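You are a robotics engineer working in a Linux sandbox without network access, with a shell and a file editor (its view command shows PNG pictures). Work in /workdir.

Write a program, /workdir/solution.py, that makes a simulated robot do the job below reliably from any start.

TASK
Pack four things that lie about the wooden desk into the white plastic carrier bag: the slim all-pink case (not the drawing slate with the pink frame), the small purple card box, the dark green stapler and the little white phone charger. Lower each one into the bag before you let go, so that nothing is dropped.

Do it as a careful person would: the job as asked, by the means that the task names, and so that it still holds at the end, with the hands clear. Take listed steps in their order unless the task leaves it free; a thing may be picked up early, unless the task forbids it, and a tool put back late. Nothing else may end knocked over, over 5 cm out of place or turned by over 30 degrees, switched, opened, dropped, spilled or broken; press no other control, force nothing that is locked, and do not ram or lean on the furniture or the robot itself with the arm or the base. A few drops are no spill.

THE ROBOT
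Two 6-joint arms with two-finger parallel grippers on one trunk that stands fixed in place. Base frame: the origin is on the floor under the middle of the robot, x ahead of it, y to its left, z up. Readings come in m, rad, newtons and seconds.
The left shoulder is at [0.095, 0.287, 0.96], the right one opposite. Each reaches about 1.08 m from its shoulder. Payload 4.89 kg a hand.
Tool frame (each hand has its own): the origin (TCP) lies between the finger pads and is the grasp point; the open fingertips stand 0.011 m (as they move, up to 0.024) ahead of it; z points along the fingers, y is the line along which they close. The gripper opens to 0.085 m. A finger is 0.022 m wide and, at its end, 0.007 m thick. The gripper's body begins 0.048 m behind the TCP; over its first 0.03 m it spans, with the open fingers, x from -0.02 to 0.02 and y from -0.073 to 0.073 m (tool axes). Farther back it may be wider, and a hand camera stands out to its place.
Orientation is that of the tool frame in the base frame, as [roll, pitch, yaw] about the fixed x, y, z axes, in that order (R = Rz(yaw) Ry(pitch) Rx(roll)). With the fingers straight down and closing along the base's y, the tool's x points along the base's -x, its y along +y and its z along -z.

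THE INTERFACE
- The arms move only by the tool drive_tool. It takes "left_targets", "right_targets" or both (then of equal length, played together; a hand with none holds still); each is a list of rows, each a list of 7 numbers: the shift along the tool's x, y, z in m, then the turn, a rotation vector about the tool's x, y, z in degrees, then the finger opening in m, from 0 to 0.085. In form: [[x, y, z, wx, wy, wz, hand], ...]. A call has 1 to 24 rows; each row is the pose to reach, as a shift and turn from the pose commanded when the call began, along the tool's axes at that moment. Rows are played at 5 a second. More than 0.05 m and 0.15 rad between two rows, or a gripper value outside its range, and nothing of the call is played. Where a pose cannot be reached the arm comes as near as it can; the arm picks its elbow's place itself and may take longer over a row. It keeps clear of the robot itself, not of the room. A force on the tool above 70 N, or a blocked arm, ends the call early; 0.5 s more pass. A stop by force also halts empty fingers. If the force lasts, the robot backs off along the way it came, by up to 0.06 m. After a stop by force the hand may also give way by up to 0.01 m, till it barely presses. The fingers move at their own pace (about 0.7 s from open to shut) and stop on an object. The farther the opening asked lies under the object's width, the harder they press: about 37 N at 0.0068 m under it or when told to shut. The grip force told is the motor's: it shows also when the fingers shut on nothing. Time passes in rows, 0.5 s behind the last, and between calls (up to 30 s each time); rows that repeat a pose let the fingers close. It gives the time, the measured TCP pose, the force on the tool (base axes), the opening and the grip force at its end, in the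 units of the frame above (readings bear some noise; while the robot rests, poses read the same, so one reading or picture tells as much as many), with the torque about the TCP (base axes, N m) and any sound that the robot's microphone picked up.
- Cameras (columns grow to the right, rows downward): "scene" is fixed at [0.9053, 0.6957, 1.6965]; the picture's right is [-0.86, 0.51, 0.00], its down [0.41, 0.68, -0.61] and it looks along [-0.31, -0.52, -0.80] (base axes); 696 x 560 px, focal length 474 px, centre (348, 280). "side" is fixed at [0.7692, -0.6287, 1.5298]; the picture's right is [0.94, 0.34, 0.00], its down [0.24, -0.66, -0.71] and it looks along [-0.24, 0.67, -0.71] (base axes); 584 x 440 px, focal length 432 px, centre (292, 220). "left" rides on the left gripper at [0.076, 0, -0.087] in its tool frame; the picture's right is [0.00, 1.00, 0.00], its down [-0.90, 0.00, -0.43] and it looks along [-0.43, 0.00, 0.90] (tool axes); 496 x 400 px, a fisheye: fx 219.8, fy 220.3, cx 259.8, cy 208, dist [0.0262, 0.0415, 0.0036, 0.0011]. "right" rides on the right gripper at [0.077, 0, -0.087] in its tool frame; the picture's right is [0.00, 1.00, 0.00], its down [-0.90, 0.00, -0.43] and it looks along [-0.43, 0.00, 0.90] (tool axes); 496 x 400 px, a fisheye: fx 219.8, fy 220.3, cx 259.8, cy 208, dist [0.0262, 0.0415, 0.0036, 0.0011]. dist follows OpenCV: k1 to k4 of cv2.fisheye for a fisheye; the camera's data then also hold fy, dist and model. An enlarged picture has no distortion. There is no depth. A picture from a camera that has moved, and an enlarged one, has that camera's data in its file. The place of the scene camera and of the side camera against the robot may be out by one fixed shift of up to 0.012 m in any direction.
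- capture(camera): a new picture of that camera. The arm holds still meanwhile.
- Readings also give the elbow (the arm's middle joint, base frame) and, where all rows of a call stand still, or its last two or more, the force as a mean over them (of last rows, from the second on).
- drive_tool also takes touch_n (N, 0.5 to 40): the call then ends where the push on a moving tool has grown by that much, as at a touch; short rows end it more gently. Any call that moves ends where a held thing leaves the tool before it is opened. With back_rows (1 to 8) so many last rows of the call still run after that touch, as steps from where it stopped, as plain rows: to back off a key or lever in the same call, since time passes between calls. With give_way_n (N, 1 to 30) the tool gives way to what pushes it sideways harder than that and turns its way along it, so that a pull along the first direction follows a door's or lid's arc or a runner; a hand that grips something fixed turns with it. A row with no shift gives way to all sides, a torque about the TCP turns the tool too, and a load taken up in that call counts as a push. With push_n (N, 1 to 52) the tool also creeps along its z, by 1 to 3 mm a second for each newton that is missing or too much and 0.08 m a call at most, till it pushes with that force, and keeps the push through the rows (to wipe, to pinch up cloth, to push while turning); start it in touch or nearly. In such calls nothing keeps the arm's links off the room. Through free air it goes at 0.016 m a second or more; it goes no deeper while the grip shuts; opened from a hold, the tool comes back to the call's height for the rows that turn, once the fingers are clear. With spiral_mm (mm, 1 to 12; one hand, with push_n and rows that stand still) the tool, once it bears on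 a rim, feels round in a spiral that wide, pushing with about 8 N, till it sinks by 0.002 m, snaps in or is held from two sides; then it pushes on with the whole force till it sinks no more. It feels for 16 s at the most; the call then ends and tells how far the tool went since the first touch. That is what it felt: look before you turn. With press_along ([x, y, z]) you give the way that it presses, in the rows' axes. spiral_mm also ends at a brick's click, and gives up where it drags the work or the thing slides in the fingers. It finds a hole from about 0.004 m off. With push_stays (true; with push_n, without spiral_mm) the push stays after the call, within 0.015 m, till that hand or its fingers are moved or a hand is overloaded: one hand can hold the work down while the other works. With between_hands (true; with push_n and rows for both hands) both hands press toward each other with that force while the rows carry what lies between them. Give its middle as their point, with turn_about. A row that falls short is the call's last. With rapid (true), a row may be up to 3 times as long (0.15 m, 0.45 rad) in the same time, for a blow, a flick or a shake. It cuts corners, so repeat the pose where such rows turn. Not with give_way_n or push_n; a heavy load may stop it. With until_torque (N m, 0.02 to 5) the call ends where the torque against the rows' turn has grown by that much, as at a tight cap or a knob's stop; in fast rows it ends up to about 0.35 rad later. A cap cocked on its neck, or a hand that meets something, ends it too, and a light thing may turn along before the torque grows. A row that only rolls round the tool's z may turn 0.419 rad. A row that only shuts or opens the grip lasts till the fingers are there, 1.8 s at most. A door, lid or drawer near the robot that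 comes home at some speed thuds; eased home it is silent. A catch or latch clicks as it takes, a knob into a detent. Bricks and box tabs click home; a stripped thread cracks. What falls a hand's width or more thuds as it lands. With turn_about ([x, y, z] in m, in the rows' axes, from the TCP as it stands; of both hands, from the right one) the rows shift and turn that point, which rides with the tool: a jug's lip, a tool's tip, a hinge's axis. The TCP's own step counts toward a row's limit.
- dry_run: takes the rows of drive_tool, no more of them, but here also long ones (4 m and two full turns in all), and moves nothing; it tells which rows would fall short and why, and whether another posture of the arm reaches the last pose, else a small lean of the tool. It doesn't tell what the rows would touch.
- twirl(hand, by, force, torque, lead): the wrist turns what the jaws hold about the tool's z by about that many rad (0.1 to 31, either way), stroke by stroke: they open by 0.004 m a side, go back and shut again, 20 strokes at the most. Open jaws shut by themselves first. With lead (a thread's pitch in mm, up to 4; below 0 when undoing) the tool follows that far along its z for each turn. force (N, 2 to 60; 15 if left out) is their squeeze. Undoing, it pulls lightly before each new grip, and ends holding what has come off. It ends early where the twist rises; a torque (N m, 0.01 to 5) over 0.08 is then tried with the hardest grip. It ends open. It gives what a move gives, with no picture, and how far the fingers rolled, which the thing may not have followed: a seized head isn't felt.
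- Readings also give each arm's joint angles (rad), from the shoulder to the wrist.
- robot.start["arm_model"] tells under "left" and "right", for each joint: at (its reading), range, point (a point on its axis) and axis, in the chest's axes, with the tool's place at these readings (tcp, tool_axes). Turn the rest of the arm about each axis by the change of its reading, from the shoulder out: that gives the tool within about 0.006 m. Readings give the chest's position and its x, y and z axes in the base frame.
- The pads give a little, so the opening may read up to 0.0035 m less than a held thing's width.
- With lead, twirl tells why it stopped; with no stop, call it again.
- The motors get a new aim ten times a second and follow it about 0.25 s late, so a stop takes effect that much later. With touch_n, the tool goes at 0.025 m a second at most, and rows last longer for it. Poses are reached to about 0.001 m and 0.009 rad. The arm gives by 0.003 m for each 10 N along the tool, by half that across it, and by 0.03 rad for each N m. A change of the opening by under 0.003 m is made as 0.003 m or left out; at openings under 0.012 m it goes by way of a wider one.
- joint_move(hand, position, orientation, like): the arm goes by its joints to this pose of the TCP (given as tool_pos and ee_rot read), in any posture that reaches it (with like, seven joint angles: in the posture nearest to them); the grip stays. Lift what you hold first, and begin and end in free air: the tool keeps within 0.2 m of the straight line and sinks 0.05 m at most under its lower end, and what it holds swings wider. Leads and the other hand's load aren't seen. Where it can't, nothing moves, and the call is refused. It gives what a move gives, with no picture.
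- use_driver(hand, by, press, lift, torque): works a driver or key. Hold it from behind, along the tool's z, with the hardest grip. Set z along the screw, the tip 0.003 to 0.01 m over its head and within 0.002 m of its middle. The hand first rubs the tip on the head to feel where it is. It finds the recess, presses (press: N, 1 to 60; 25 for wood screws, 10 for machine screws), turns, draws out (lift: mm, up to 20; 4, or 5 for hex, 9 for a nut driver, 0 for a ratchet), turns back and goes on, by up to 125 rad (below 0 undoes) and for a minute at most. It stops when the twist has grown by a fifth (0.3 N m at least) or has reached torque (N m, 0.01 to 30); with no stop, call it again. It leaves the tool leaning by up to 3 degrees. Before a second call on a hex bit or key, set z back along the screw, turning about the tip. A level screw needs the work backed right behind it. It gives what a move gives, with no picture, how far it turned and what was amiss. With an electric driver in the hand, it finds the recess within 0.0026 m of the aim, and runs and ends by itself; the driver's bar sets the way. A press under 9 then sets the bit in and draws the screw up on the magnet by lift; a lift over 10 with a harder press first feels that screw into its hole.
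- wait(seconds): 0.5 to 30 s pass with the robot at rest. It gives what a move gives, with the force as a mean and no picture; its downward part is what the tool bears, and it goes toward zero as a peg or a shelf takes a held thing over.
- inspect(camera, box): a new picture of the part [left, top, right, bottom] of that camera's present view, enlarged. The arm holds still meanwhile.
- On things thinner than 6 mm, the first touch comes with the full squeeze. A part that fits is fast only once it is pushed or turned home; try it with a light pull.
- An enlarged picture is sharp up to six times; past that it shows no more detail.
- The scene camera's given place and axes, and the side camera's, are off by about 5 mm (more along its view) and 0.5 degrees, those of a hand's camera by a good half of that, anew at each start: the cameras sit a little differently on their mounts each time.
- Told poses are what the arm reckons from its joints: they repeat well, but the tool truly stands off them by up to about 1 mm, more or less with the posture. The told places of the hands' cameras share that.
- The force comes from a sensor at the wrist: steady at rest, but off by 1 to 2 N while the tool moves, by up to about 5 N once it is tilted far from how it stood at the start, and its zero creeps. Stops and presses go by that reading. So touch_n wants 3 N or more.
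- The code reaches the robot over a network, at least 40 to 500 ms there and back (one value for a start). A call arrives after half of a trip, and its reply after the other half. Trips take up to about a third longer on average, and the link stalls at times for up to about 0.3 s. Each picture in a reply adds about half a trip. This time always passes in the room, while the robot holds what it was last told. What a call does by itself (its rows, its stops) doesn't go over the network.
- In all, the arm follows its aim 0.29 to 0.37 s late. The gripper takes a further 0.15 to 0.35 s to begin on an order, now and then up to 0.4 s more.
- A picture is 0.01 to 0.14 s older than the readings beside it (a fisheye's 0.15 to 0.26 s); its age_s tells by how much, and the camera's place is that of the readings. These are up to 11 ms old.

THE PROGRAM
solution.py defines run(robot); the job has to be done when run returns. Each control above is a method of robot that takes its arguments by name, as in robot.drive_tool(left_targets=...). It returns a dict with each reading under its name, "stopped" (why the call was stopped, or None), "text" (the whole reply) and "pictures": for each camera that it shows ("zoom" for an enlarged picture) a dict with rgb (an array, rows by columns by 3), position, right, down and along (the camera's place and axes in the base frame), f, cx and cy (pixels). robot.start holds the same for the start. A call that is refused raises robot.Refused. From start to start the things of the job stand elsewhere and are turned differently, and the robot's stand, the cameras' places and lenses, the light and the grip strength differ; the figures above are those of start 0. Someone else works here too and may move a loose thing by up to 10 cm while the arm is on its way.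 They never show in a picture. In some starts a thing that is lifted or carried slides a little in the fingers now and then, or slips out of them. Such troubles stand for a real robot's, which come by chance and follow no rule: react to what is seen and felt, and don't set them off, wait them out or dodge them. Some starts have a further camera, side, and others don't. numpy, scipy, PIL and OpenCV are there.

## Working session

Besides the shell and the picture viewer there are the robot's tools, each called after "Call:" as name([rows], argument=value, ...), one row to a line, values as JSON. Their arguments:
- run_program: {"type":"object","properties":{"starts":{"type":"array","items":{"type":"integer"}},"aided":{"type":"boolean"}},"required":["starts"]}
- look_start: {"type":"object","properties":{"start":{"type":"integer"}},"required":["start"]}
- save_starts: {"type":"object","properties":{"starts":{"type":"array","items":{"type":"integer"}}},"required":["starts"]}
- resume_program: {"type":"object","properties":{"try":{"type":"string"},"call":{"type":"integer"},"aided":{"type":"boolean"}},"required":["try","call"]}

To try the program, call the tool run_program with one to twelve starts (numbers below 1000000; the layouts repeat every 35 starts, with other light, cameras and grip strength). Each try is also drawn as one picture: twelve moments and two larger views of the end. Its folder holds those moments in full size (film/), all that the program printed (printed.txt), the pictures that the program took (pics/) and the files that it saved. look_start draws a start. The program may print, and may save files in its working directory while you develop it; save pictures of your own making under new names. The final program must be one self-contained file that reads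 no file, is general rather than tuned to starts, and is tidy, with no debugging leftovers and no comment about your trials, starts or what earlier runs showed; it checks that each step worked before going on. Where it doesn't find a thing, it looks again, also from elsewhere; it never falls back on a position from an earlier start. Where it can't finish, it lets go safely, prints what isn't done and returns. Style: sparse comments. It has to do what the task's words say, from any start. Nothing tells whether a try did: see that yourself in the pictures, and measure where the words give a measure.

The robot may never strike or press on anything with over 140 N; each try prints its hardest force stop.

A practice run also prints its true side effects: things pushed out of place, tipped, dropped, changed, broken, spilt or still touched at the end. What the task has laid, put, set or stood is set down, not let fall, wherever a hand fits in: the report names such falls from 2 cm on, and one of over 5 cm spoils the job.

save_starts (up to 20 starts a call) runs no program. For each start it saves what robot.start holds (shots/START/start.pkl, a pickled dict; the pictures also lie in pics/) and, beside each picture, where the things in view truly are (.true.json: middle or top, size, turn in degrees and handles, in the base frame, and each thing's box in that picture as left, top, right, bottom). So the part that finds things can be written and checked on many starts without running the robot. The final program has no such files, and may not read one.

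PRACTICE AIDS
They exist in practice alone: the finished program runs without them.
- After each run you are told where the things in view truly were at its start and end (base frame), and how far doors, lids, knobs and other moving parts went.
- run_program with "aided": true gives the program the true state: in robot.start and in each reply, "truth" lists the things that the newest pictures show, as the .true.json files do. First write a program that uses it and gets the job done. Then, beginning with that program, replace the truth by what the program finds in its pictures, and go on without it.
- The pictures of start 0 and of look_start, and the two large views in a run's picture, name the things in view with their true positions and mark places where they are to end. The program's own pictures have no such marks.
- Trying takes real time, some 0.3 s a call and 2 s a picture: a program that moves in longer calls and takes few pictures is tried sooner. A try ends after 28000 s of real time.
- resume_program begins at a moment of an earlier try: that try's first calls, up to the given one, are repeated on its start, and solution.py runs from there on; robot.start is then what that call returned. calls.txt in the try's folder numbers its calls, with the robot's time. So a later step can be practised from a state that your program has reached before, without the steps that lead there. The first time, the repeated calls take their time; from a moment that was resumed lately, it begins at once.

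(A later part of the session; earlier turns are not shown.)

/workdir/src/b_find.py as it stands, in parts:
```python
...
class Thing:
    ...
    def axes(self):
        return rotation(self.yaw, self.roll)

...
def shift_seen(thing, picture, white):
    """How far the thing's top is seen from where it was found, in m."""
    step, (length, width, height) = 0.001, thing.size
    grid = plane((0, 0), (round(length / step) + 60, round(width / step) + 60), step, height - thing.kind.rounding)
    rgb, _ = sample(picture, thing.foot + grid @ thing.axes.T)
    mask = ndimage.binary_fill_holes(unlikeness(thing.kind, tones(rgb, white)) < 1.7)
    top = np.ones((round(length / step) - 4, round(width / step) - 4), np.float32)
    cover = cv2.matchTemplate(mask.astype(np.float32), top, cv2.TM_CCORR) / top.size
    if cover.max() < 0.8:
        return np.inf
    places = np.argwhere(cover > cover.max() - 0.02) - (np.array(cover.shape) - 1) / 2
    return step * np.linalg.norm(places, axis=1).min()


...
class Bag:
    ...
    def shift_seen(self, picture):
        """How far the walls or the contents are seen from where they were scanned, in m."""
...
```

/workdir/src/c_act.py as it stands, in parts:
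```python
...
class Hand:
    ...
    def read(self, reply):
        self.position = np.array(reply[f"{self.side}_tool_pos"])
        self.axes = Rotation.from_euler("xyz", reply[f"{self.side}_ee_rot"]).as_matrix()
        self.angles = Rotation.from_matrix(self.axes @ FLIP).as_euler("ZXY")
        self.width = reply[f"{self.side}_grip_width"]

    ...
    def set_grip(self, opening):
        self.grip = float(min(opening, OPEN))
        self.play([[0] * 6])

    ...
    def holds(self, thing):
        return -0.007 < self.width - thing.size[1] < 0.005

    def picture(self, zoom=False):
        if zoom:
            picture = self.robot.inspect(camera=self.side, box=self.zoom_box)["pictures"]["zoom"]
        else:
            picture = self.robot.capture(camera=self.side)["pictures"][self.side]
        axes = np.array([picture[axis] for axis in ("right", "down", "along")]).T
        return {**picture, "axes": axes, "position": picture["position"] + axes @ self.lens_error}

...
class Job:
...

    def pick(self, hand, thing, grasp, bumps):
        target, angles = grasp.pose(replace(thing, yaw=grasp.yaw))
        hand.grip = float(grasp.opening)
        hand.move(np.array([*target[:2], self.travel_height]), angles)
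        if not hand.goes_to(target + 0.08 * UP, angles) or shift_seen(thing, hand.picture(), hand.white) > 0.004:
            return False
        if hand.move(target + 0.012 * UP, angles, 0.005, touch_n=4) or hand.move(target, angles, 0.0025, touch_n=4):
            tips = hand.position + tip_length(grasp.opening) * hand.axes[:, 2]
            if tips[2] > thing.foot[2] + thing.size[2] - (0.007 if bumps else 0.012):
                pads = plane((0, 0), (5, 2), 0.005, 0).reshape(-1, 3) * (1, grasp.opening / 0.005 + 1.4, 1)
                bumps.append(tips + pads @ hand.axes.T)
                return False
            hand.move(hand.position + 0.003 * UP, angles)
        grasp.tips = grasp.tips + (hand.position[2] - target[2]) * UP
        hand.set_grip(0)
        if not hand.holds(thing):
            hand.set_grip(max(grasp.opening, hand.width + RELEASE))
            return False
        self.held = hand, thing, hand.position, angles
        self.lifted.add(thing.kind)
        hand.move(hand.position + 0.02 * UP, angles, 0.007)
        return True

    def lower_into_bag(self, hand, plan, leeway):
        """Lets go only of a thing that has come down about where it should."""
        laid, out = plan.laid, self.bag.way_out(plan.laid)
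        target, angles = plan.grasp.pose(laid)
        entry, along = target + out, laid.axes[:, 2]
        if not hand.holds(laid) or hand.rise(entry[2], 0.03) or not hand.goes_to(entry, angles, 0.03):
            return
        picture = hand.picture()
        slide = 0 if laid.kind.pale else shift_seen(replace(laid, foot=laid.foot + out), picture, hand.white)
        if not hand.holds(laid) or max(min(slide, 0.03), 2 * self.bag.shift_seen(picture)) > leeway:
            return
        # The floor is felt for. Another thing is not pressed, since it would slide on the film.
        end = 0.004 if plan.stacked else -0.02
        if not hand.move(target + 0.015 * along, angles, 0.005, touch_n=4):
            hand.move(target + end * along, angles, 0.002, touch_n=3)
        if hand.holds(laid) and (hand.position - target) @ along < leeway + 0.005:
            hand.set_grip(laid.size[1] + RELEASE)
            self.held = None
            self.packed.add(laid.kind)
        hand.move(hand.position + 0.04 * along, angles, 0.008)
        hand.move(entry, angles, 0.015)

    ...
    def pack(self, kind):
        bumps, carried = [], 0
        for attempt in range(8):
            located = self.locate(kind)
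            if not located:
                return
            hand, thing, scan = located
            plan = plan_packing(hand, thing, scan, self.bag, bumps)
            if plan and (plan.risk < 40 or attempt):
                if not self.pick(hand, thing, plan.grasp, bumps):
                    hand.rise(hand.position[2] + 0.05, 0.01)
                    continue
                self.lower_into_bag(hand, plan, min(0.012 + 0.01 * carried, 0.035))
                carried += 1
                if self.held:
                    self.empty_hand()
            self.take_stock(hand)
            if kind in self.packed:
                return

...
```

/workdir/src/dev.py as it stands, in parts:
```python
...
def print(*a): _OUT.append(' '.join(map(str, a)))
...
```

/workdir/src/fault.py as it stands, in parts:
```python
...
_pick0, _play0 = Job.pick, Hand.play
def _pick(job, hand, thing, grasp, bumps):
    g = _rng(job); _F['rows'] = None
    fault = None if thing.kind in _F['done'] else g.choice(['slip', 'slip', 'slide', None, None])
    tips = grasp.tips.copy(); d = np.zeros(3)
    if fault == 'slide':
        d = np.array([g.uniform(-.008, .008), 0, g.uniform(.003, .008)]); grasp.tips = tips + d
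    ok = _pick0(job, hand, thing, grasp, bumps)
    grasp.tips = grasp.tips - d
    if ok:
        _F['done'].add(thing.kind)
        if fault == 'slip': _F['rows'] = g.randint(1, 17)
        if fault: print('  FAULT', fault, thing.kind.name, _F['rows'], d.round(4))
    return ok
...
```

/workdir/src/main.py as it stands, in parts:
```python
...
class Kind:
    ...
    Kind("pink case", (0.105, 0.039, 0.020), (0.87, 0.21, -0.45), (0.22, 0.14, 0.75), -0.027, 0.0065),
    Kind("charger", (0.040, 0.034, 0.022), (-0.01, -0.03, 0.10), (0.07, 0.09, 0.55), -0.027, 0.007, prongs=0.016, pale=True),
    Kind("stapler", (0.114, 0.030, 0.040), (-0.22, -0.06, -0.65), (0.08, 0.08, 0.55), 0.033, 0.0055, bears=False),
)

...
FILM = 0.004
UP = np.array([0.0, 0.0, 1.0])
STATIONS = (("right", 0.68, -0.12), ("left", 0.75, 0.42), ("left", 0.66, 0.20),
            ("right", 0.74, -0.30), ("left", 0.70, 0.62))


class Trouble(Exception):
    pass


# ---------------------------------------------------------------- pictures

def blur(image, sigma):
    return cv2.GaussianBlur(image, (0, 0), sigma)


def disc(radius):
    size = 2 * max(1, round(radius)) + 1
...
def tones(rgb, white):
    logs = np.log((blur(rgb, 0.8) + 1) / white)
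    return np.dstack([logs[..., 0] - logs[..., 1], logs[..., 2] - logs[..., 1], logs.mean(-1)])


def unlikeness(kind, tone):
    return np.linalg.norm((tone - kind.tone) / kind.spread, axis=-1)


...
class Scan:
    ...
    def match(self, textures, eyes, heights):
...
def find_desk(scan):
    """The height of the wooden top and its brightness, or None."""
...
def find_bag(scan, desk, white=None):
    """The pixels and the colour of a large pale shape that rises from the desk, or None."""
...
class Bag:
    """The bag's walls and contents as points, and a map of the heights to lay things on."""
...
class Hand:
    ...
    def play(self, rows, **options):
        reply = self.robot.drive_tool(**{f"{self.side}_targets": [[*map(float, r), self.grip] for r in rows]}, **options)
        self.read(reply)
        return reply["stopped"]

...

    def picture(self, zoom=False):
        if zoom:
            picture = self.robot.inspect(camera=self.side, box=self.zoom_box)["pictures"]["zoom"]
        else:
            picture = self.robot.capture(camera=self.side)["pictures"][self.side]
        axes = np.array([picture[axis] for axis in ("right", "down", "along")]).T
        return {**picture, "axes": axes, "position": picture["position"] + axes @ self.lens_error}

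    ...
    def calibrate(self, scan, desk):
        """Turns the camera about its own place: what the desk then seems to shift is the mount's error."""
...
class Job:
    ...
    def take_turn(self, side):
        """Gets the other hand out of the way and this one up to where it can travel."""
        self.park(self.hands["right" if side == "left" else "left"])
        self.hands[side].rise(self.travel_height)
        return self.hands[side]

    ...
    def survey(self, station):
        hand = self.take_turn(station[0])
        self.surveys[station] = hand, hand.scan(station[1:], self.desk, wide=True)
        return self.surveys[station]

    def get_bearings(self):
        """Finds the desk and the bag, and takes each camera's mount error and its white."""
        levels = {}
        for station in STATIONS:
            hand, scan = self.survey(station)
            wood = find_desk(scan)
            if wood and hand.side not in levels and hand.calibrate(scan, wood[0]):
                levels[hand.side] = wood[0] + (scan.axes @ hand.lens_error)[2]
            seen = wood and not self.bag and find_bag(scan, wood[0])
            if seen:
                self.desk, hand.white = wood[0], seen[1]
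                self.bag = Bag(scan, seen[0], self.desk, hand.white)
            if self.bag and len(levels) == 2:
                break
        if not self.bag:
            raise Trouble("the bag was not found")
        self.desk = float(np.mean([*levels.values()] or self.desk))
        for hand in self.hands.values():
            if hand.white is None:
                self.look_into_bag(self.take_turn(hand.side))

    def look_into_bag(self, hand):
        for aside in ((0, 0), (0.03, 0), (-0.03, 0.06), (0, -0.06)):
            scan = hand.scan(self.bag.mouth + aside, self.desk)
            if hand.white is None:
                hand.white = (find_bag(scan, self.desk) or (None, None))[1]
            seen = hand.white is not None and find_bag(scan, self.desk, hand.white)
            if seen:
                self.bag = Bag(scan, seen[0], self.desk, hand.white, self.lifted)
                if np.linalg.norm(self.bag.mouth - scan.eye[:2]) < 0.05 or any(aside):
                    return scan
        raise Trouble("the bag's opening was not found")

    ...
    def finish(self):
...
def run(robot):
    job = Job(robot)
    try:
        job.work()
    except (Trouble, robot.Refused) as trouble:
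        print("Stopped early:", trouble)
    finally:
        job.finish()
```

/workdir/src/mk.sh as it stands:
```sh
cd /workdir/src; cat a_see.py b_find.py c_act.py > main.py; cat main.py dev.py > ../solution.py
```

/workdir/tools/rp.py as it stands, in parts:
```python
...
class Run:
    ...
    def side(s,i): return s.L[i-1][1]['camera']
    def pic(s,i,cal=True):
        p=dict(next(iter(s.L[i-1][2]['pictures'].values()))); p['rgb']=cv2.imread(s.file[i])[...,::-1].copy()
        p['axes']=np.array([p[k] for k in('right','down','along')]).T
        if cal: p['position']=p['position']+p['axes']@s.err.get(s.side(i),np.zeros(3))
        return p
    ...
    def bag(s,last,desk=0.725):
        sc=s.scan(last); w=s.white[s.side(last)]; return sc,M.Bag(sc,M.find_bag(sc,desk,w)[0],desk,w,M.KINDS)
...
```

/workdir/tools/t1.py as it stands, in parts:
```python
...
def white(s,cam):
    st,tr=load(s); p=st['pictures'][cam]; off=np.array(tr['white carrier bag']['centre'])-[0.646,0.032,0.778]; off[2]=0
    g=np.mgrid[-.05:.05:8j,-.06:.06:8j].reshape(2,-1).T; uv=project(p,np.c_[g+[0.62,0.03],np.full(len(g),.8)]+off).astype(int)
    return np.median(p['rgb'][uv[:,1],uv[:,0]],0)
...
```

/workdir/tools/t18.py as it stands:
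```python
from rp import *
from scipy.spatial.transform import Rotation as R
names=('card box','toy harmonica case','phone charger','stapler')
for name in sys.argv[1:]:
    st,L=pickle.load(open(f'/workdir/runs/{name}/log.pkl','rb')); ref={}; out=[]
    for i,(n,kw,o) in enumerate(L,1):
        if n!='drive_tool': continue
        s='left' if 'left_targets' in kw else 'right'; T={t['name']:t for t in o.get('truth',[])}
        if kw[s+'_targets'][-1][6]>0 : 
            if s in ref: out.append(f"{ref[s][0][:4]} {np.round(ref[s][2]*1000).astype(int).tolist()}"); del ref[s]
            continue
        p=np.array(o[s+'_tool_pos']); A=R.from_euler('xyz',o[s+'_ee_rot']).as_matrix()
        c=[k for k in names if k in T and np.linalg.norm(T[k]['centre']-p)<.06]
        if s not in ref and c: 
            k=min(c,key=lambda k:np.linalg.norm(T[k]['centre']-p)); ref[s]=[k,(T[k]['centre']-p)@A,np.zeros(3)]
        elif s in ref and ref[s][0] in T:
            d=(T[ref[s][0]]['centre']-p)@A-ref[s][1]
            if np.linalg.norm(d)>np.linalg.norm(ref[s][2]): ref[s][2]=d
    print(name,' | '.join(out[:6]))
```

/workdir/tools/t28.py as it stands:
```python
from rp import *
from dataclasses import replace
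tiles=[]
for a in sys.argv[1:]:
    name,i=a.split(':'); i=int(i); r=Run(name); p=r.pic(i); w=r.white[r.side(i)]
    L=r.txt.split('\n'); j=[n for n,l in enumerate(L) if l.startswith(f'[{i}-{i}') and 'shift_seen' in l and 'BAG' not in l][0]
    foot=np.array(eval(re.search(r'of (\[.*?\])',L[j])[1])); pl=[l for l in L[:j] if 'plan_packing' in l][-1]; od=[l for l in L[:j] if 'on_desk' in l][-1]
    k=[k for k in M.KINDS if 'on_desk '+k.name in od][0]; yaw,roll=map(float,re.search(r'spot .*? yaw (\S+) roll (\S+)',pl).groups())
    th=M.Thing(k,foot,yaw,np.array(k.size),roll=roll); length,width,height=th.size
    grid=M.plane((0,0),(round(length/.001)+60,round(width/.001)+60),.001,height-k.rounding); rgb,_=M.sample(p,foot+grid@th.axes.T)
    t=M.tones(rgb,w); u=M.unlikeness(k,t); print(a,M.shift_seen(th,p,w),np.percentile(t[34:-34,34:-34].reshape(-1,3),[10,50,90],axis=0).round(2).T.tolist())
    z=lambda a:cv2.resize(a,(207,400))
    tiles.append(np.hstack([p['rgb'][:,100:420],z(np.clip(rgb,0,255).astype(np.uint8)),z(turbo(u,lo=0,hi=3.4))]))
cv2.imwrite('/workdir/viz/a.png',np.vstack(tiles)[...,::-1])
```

View /workdir/viz/a.png

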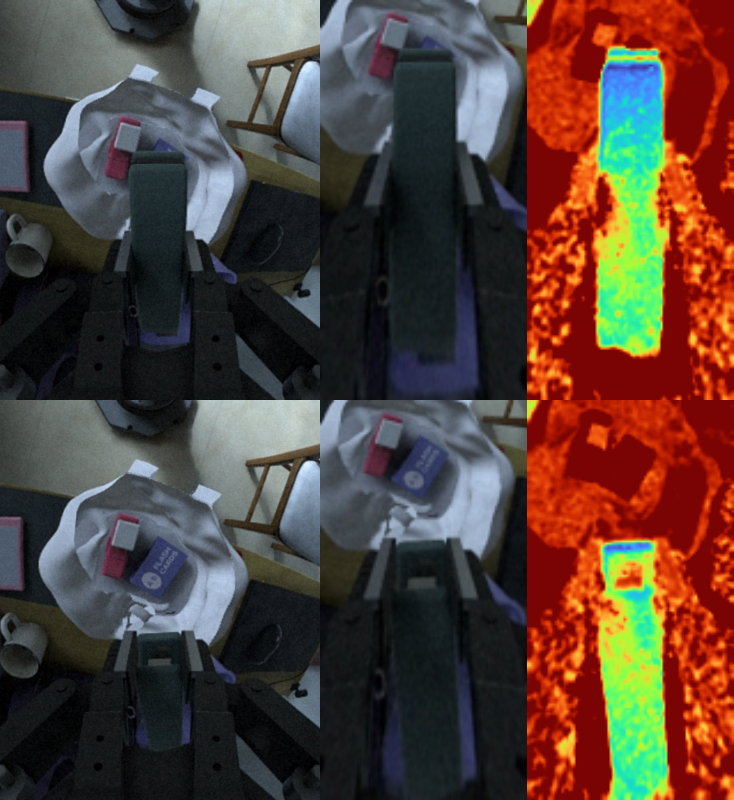

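```bash
cd /workdir && python - <<'EOF'
p='src/b_find.py'; s=open(p).read()
s=s.replace('''    mask = ndimage.binary_fill_holes(unlikeness(thing.kind, tones(rgb, white)) < 1.7)
''','''    in_shade = replace(thing.kind, spread=np.multiply(thing.kind.spread, (1, 1, 2)))
    mask = ndimage.binary_fill_holes(unlikeness(in_shade, tones(rgb, white)) < 1.7)
''')
s=s.replace('''    """How far the thing's top is seen from where it was found, in m."""''','''    """How far the thing's top is seen from where it should be, in m; 0.03 if it doesn't show there."""''')
s=s.replace('''    if cover.max() < 0.8:
        return np.inf
''','''    if cover.max() < 0.8:
        return 0.03
''')
s=s.replace("    return step * np.linalg.norm(places, axis=1).min()","    return min(step * np.linalg.norm(places, axis=1).min(), 0.03)")
open(p,'w').write(s)
p='src/c_act.py'; s=open(p).read()
s=s.replace("def pick(self, hand, thing, grasp, bumps):","def pick(self, hand, thing, grasp, bumps, leeway):")
s=s.replace('''        if not hand.holds(thing):
            hand.set_grip(max(grasp.opening''','''        if not hand.holds(thing) or shift_seen(thing, hand.picture(), hand.white) > leeway:
            hand.set_grip(max(grasp.opening''')
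s=s.replace("max(min(slide, 0.03), 2 * self.bag.shift_seen(picture))","max(slide, 2 * self.bag.shift_seen(picture))")
s=s.replace("if not self.pick(hand, thing, plan.grasp, bumps):","if not self.pick(hand, thing, plan.grasp, bumps, 0.012 + 0.007 * attempt):")
open(p,'w').write(s)
p='src/fault.py'; s=open(p).read()
s=s.replace("grasp, bumps)","grasp, bumps, leeway)")
open(p,'w').write(s)
EOF
sh src/mk.sh; cd tools; python t28.py 014_start39:228 014_start39:179; cat > t29.py <<'EOF'
from rp import *
# all recorded shift_seen pictures, re-evaluated
for name in sys.argv[1:]:
    r=Run(name); L=r.txt.split('\n'); out=[]
    for j,l in enumerate(L):
        if '] shift_seen' not in l or 'BAG' in l: continue
        i=int(re.match(r'\[(\d+)',l)[1]); p=r.pic(i); w=r.white[r.side(i)]
        foot=np.array(eval(re.search(r'of (\[.*?\])',l)[1])); pl=[l for l in L[:j] if 'plan_packing' in l][-1]; od=[l for l in L[:j] if 'on_desk' in l][-1]
        k=[k for k in M.KINDS if 'on_desk '+k.name in od][0]
        if foot[2]>.85: yaw,roll=map(float,re.search(r'spot .*? yaw (\S+) roll (\S+)',pl).groups())
        else: yaw,roll=float(re.search(r'grasp yaw (\S+)',pl)[1]),0
        th=M.Thing(k,foot,yaw,np.array(k.size),roll=roll); v=M.shift_seen(th,p,w)
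        row=[round(v*1000)]
        if foot[2]<.85:
            for d in ((.01,0,0),(0,.01,0)): row.append(round(1000*M.shift_seen(M.replace(th,foot=foot+th.axes@d),p,w)))
        out.append(k.name[:2]+'/'.join(map(str,row)))
    print(name[-2:],*out)
EOF
python t29.py $(cd ../runs; ls -d 01[24]_*)
```

```text
014_start39:228 0.0 [[-0.29, -0.25, -0.2], [-0.09, -0.06, -0.03], [-1.63, -1.37, -1.02]]
014_start39:179 0.027018512172212593 [[-0.28, -0.2, 0.0], [-0.1, -0.05, 0.03], [-1.66, -1.41, 0.07]]
16 ca0/5/7 ca0 pi0/2/6 pi1 ch0/4/7 st0/1/8 st0
17 ca0/5/6 ca0 pi0/4/8 pi0/2/8 pi0/2/8 pi0/6/6 pi0 ch0/3/6 st0/2/9 st0
18 ca0/3/5 ca0 pi0/5/8 pi3 ch0/4/8 st0/10/9 st7
19 ca0/4/6 ca0 pi0/5/5 pi0 ch0/3/6 st0/2/9 st2
21 ca0/2/6 ca0 pi0/3/8 pi0/3/6 pi0 ch0/3/6 st0/0/6 st0
22 ca0/4/6 ca0 pi0/5/5 pi0 ch0/4/6 st0/5/7 st0
23 ca0/3/7 ca0 pi0/5/7 pi1 ch0/0/7 st0/3/9 st0
25 ca0/4/5 ca0 pi0/5/6 pi0 ch0/4/5 st0/0/6 st0
26 ca0/3/5 ca0 pi0/5/5 pi0 ch0/3/5 st0/5/7 st0
27 ca0/6/5 ca0 pi0/6/6 pi0 ch0/2/6 st0/2/7 st0
28 ca0/4/5 ca0 pi0/5/7 pi1 ch0/4/7 st0/2/8 st1
29 ca0/6/5 ca0 pi0/6/7 pi2 ch0/2/7 st0/2/8 st1
37 ca0/5/6 ca0 pi0/5/7 pi0 ch0/5/7 st0/4/9 st1
38 ca0/5/4 ca0 pi0/7/7 pi1 ch0/1/6 st0/0/6 st3
39 ca0/6/6 ca0 pi0/3/6 pi0 ch0/4/7 st0/7/8 st27 st0/1/8 st0 st0/2/8 st0
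40 ca0/2/5 ca0 pi0/4/5 pi3 ch0/5/6 st0/6/7 st6
41 ca0/3/6 ca0/3/5 ca0 pi0/5/4 pi3 ch0/5/7 st0/4/8 st0
42 ca0/4/6 ca0/4/5 ca0 pi1/5/4 pi0 ch0/4/5 st0/3/7 st1
43 ca0/4/3 ca0 pi0/6/7 pi1 ch0/3/7 st0/6/8 st4
44 ca0/6/6 ca0 pi1/4/3 pi0 ch0/5/5 st0/4/7 st0
45 ca0/4/5 ca0 pi0/4/7 pi0 ch0/4/7 st0/8/7 st2
46 ca0/7/4 ca0 pi0/4/8 pi2 ch0/2/8 st0/6/7 st2
47 ca0/4/4 ca0 pi0/3/6 pi0 ch0/0/6 st0/1/7 st0
48 ca0/2/4 ca0/2/4 ca0 pi1/5/4 pi0 ch0/2/6 st0/2/7 st0
```

```bash
cd /workdir/tools && python t18.py $(cd ../runs; ls -d 014_*) 2>&1 | cut -c1-220; python t10.py $(cd ../runs; ls -d 014_*) 2>&1 | cut -c1-220
```

```text
014_start37 card [0, 1, -1] | toy  [-1, 0, 0] | phon [0, 0, 1] | stap [0, 1, -1]
014_start38 card [0, 0, -1] | toy  [0, -1, -1] | phon [0, 1, 0] | stap [0, 0, -1]
014_start39 card [-1, -1, -1] | toy  [0, 1, 0] | phon [-1, 0, 0] | stap [0, 2, -1] | stap [1, 1, -1]
014_start40 card [0, 1, -1] | toy  [0, -1, 1] | phon [-1, 0, 0] | stap [0, 0, -1]
014_start41 card [0, 1, -1] | toy  [-1, 1, 0] | phon [1, 0, 0] | stap [1, 1, -1]
014_start42 card [0, 1, -1] | toy  [-1, 0, 0] | phon [0, -1, 0] | stap [0, -1, -1]
014_start43 card [1, -2, 0] | toy  [0, 1, -1] | phon [0, 1, 0] | stap [-1, -1, 0]
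014_start44 card [-1, 0, 1] | toy  [0, 1, 0] | phon [0, -1, 0] | stap [0, 1, -1]
014_start45 card [-1, 0, -1] | toy  [-1, 0, -1] | phon [1, 1, 0] | stap [0, 1, 0]
014_start46 card [1, 0, -1] | toy  [-1, 1, -1] | phon [-1, 1, 0] | stap [-1, 0, -1]
014_start47 card [0, 0, -1] | toy  [-1, 2, 0] | phon [1, -1, -1] | stap [1, 1, 0]
014_start48 card [0, 1, 1] | toy  [-1, -1, 0] | phon [1, 0, -1] | stap [1, 1, 1]
start37  card  dz -0.1 tilt 20>0 own [1 6 -9] top 0.915>0.918
start37  toy h dz -5.4 tilt 12>0 own [0 -2 -3] top 0.918>0.92 | card [0 0] [0 0]
start37  phone dz +4.0 tilt 8>0 own [-1 1 -5] top 0.92>0.921 | card [0 0] [0 0] | toy  [0 0] [0 1]
start37  stapl dz +3.7 tilt 16>0 own [-1 -1 -7] top 0.921>0.92 | card [0 0] [0 1] | toy  [-1 0] [0 0] | phon [0 0] [-2 -1]
start38  card  dz +1.3 tilt 20>0 own [0 4 -9] top 0.915>0.918
start38  toy h dz +2.8 tilt 12>0 own [1 -1 -3] top 0.918>0.922 | card [-1 0] [0 0]
start38  phone dz +3.8 tilt 8>0 own [0 -2 -8] top 0.922>0.921 | card [0 0] [0 0] | toy  [0 0] [0 1]
start38  stapl dz +3.8 tilt 16>0 own [1 -1 -4] top 0.921>0.92 | card [0 0] [2 3] | toy  [0 1] [1 0] | phon [0 0] [1 1]
start39  card  dz -0.7 tilt 20>0 own [1 3 -9] top 0.915>0.918
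start39  toy h dz -2.6 tilt 12>0 own [-1 -1 -3] top 0.918>0.92 | card [0 0] [0 0]
start39  phone dz +4.2 tilt 12>0 own [0 -1 -10] top 0.92>0.921 | card [0 0] [0 0] | toy  [0 0] [0 1]
start39  stapl dz +3.6 tilt 16>0 own [0 0 -6] top 0.921>0.921 | card [0 0] [0 0] | toy  [0 0] [0 0] | phon [0 1] [0 0]
start40  card  dz -2.4 tilt 20>0 own [0 4 -10] top 0.915>0.916
start40  toy h dz -4.2 tilt 13>0 own [0 -1 -3] top 0.916>0.922 | card [0 0] [0 0]
start40  phone dz +4.1 tilt 4>0 own [-1 -1 -7] top 0.922>0.922 | card [0 0] [0 0] | toy  [0 0] [0 0]
start40  stapl dz +3.6 tilt 16>0 own [0 -1 -5] top 0.922>0.922 | card [0 0] [1 0] | toy  [-1 0] [0 0] | phon [0 2] [-1 0]
start41  card  dz +0.1 tilt 20>0 own [1 3 -9] top 0.915>0.917
start41  toy h dz -4.2 tilt 12>0 own [0 -2 -3] top 0.917>0.919 | card [-1 0] [0 1]
start41  phone dz +4.4 tilt 12>0 own [-2 -1 -14] top 0.919>0.92 | card [0 0] [0 0] | toy  [0 0] [-1 0]
start41  stapl dz +3.9 tilt 20>0 own [-2 5 -4] top 0.92>0.92 | card [1 0] [0 -1] | toy  [0 0] [0 0] | phon [0 1] [0 0]
start42  card  dz +3.2 tilt 20>0 own [1 2 -9] top 0.915>0.918
start42  toy h dz +1.2 tilt 8>0 own [0 -1 -2] top 0.918>0.92 | card [-1 0] [0 0]
start42  phone dz +3.9 tilt 8>0 own [-1 -1 -7] top 0.92>0.92 | card [0 0] [0 0] | toy  [0 0] [0 0]
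start42  stapl dz +3.9 tilt 16>0 own [-1 -1 -7] top 0.92>0.921 | card [0 0] [0 0] | toy  [0 1] [0 0] | phon [0 0] [0 1]
start43  card  dz +0.1 tilt 20>0 own [0 5 -9] top 0.915>0.917
start43  toy h dz -2.0 tilt 12>0 own [0 -1 -3] top 0.918>0.92 | card [-1 0] [1 1]
start43  phone dz +4.0 tilt 8>0 own [0 -2 -7] top 0.92>0.92 | card [0 0] [0 0] | toy  [0 0] [0 0]
start43  stapl dz +3.9 tilt 20>0 own [-1 2 -5] top 0.92>0.92 | card [0 0] [0 0] | toy  [0 0] [0 0] | phon [0 1] [0 0]
start44  card  dz +0.9 tilt 20>0 own [0 3 -9] top 0.915>0.917
start44  toy h dz -1.6 tilt 12>0 own [0 -2 -3] top 0.916>0.918 | card [1 0] [0 0]
start44  phone dz +4.9 tilt 8>0 own [0 1 -2] top 0.918>0.917 | card [0 0] [0 1] | toy  [0 -1] [0 0]
start44  stapl dz +3.5 tilt 20>0 own [-1 -1 -8] top 0.917>0.918 | card [0 0] [-1 0] | toy  [0 1] [-2 -1] | phon [0 0] [-1 0]
start45  card  dz -2.1 tilt 20>0 own [2 4 -9] top 0.915>0.917
start45  toy h dz -2.9 tilt 8>0 own [-1 0 -2] top 0.917>0.92 | card [0 0] [0 0]
start45  phone dz +4.2 tilt 8>0 own [-1 0 -4] top 0.92>0.92 | card [0 0] [0 1] | toy  [0 0] [1 0]
start45  stapl dz +3.6 tilt 16>0 own [-1 0 -6] top 0.92>0.92 | card [-1 0] [1 0] | toy  [0 0] [0 0] | phon [0 1] [1 0]
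start46  card  dz +1.0 tilt 20>0 own [2 6 -9] top 0.915>0.918
start46  toy h dz -2.1 tilt 12>0 own [0 -1 -4] top 0.918>0.92 | card [0 0] [0 0]
start46  phone dz +3.8 tilt 8>0 own [-1 -1 -8] top 0.92>0.921 | card [0 0] [0 0] | toy  [0 0] [0 1]
start46  stapl dz +3.9 tilt 20>0 own [-2 -1 -10] top 0.921>0.921 | card [0 0] [0 0] | toy  [0 0] [-1 1] | phon [0 1] [0 0]
start47  card  dz +0.3 tilt 20>0 own [0 4 -9] top 0.915>0.918
start47  toy h dz -0.9 tilt 12>0 own [0 -2 -3] top 0.918>0.92 | card [0 0] [0 0]
start47  phone dz +3.6 tilt 8>0 own [-1 -2 -8] top 0.92>0.92 | card [0 0] [0 0] | toy  [0 0] [-1 0]
start47  stapl dz +4.0 tilt 16>0 own [-2 -3 -12] top 0.92>0.92 | card [0 0] [0 0] | toy  [0 1] [-1 0] | phon [0 0] [-1 1]
start48  card  dz -0.8 tilt 20>0 own [2 6 -9] top 0.915>0.918
start48  toy h dz -2.3 tilt 12>0 own [0 -1 -3] top 0.918>0.921 | card [0 0] [0 0]
start48  phone dz +3.6 tilt 8>0 own [-1 -1 -7] top 0.921>0.921 | card [0 0] [0 1] | toy  [-1 0] [1 1]
start48  stapl dz +3.8 tilt 20>1 own [0 -1 -8] top 0.921>0.903 | card [0 0] [0 0] | toy  [-1 0] [0 0] | phon [0 1] [0 1]
```

```bash
cd /workdir && python - <<'EOF'
p='src/a_see.py'; s=open(p).read()
s=s.replace('''    Kind("charger", (0.040, 0.034, 0.022), (-0.01, -0.03, 0.10), (0.07, 0.09, 0.55), -0.027, 0.007, prongs=0.016, pale=True),
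''','''    Kind("charger", (0.040, 0.034, 0.022), (-0.01, -0.03, 0.10), (0.07, 0.09, 0.55), -0.027, 0.007,
         prongs=0.016, pale=True),
''')
a=s.index("FLIP = "); b=s.index("class Trouble")
s=s[:a]+'''UP = np.array([0.0, 0.0, 1.0])
FLIP = np.diag([-1.0, 1.0, -1.0])  # the tool's axes with the fingers straight down
NOMINAL_DESK = 0.75
EYE_HEIGHT = 0.39
BASELINE = 0.035
TRUSTED = 0.45  # least score of a stereo match
SURE = 2.3  # most misfit of a thing that is taken
OPEN = 0.085
RELEASE = 0.007
FILM = 0.004
# Where a hand's camera looks down from to survey the desk.
STATIONS = (("right", 0.68, -0.12), ("left", 0.75, 0.42), ("left", 0.66, 0.20),
            ("right", 0.74, -0.30), ("left", 0.70, 0.62))


'''+s[b:]
open(p,'w').write(s)

p='src/c_act.py'; s=open(p).read()
s=s.replace('''        reply = self.robot.drive_tool(**{f"{self.side}_targets": [[*map(float, r), self.grip] for r in rows]}, **options)
''','''        targets = [[*map(float, row), self.grip] for row in rows]
        reply = self.robot.drive_tool(**{f"{self.side}_targets": targets}, **options)
''')
a=s.index("    def get_bearings"); b=s.index("    def look_into_bag")
s=s[:a]+'''    def get_bearings(self):
        """Finds the desk and the bag, and takes each camera's mount error and its white."""
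        levels = {}
        for station in STATIONS:
            hand, scan = self.survey(station)
            wood = find_desk(scan)
            if not wood:
                continue
            level = wood[0]
            if hand.side not in levels and hand.calibrate(scan, level):
                levels[hand.side] = level + (scan.axes @ hand.lens_error)[2]
            seen = not self.bag and find_bag(scan, level)
            if seen:
                blob, hand.white = seen
                self.desk, self.bag = level, Bag(scan, blob, level, hand.white)
            if self.bag and len(levels) == len(self.hands):
                break
        if not self.bag:
            raise Trouble("the bag was not found")
        if levels:
            self.desk = float(np.mean(list(levels.values())))
        for hand in self.hands.values():
            if hand.white is None:
                self.look_into_bag(self.take_turn(hand.side))

'''+s[b:]
s=s.replace('''    except (Trouble, robot.Refused) as trouble:
        print("Stopped early:", trouble)
    finally:
        job.finish()
''','''    except Exception as error:
        print("Stopped early:", error)
    job.finish()
''')
open(p,'w').write(s)
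EOF
sh src/mk.sh; awk 'length>120{print FILENAME": "FNR": "length}' src/main.py; python -m pyflakes src/main.py 2>&1 | head; sed -n '/^class Job/,$p' src/main.py | sed -n '95,200p'
```

```text
python3.13: No module named pyflakes
    def locate(self, kind):
        for place in self.sightings(kind):
            for again in (False, True):
                hand = self.take_turn("left" if place[1] > self.bag.mouth[1] else "right")
                scan = hand.scan(place, self.desk)
                found = self.on_desk(kind, hand, scan, 4.0)
                if not found:
                    break
                off_centre, place = np.linalg.norm((found[0].foot - place)[:2]), found[0].foot
                if found[0].misfit < SURE and (again or off_centre < 0.03):
                    self.last_seen[kind] = place
                    return hand, found[0], scan
        return None

    # -------- handling

    def pick(self, hand, thing, grasp, bumps, leeway):
        target, angles = grasp.pose(replace(thing, yaw=grasp.yaw))
        hand.grip = float(grasp.opening)
        hand.move(np.array([*target[:2], self.travel_height]), angles)
        if not hand.goes_to(target + 0.08 * UP, angles) or shift_seen(thing, hand.picture(), hand.white) > 0.004:
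            return False
        if hand.move(target + 0.012 * UP, angles, 0.005, touch_n=4) or hand.move(target, angles, 0.0025, touch_n=4):
            tips = hand.position + tip_length(grasp.opening) * hand.axes[:, 2]
            if tips[2] > thing.foot[2] + thing.size[2] - (0.007 if bumps else 0.012):
                pads = plane((0, 0), (5, 2), 0.005, 0).reshape(-1, 3) * (1, grasp.opening / 0.005 + 1.4, 1)
                bumps.append(tips + pads @ hand.axes.T)
                return False
            hand.move(hand.position + 0.003 * UP, angles)
        grasp.tips = grasp.tips + (hand.position[2] - target[2]) * UP
        hand.set_grip(0)
        if not hand.holds(thing) or shift_seen(thing, hand.picture(), hand.white) > leeway:
            hand.set_grip(max(grasp.opening, hand.width + RELEASE))
            return False
        self.held = hand, thing, hand.position, angles
        self.lifted.add(thing.kind)
        hand.move(hand.position + 0.02 * UP, angles, 0.007)
        return True

    def lower_into_bag(self, hand, plan, leeway):
        """Lets go only of a thing that has come down about where it should."""
        laid, out = plan.laid, self.bag.way_out(plan.laid)
        target, angles = plan.grasp.pose(laid)
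        entry, along = target + out, laid.axes[:, 2]
        if not hand.holds(laid) or hand.rise(entry[2], 0.03) or not hand.goes_to(entry, angles, 0.03):
            return
        picture = hand.picture()
        slide = 0 if laid.kind.pale else shift_seen(replace(laid, foot=laid.foot + out), picture, hand.white)
        if not hand.holds(laid) or max(slide, 2 * self.bag.shift_seen(picture)) > leeway:
            return
        # The floor is felt for. Another thing is not pressed, since it would slide on the film.
        end = 0.004 if plan.stacked else -0.02
        if not hand.move(target + 0.015 * along, angles, 0.005, touch_n=4):
            hand.move(target + end * along, angles, 0.002, touch_n=3)
        if hand.holds(laid) and (hand.position - target) @ along < leeway + 0.005:
            hand.set_grip(laid.size[1] + RELEASE)
            self.held = None
            self.packed.add(laid.kind)
        hand.move(hand.position + 0.04 * along, angles, 0.008)
        hand.move(entry, angles, 0.015)

    def empty_hand(self):
        """Sets a thing that is still held back where it lay; notes where a lost one left the hand."""
        hand, thing, position, angles = self.held
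        self.held = None
        hand.set_grip(0)
        if hand.holds(thing):
            hand.rise(self.travel_height + 0.03, 0.03)
            hand.move(np.array([*position[:2], hand.position[2]]), angles, 0.03)
            hand.set_grip(0)
        if not hand.holds(thing) and hand.width < 0.01:
            self.last_seen[thing.kind] = hand.position
            return
        hand.move(position + 0.1 * UP, angles, 0.02)
        hand.move(position - 0.005 * UP, angles, 0.004, touch_n=6)
        hand.set_grip(max(hand.width, thing.size[1]) + RELEASE)
        hand.rise(hand.position[2] + 0.05, 0.01)

    def pack(self, kind):
        bumps, carried = [], 0
        for attempt in range(8):
            located = self.locate(kind)
            if not located:
                return
            hand, thing, scan = located
            plan = plan_packing(hand, thing, scan, self.bag, bumps)
            if plan and (plan.risk < 40 or attempt):
                if not self.pick(hand, thing, plan.grasp, bumps, 0.012 + 0.007 * attempt):
                    hand.rise(hand.position[2] + 0.05, 0.01)
                    continue
                self.lower_into_bag(hand, plan, min(0.012 + 0.01 * carried, 0.035))
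                carried += 1
                if self.held:
                    self.empty_hand()
            self.take_stock(hand)
            if kind in self.packed:
                return

    def work(self):
        self.get_bearings()
        for kind in 2 * KINDS:
            if kind not in self.packed:
                self.pack(kind)

    def finish(self):
        if self.held:
```

```bash
cd /workdir && python - <<'EOF'
p='src/c_act.py'; s=open(p).read()
s=s.replace('''    def picture(self, zoom=False):''','''    def shut_on_nothing(self):
        return self.width < 0.01

    def picture(self, zoom=False):''')
s=s.replace('''        if hand.holds(laid) and (hand.position - target) @ along < leeway + 0.005:
''','''        arrived = hand.holds(laid) and (hand.position - target) @ along < leeway + 0.005
        if arrived or hand.shut_on_nothing():
''')
s=s.replace("        if not hand.holds(thing) and hand.width < 0.01:\n","        if hand.shut_on_nothing():\n")
s=s.replace('''    def pick(self, hand, thing, grasp, bumps, leeway):
''','''    def pick(self, hand, thing, grasp, bumps, leeway):
        """Whether the thing was lifted. Where the fingers met something on their way is added to the bumps."""
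''')
open(p,'w').write(s)
EOF
sh src/mk.sh; awk 'length>120{print FILENAME": "FNR": "length}' src/main.py; python -c "import ast;ast.parse(open('solution.py').read())"
```

```text
(no output)
```

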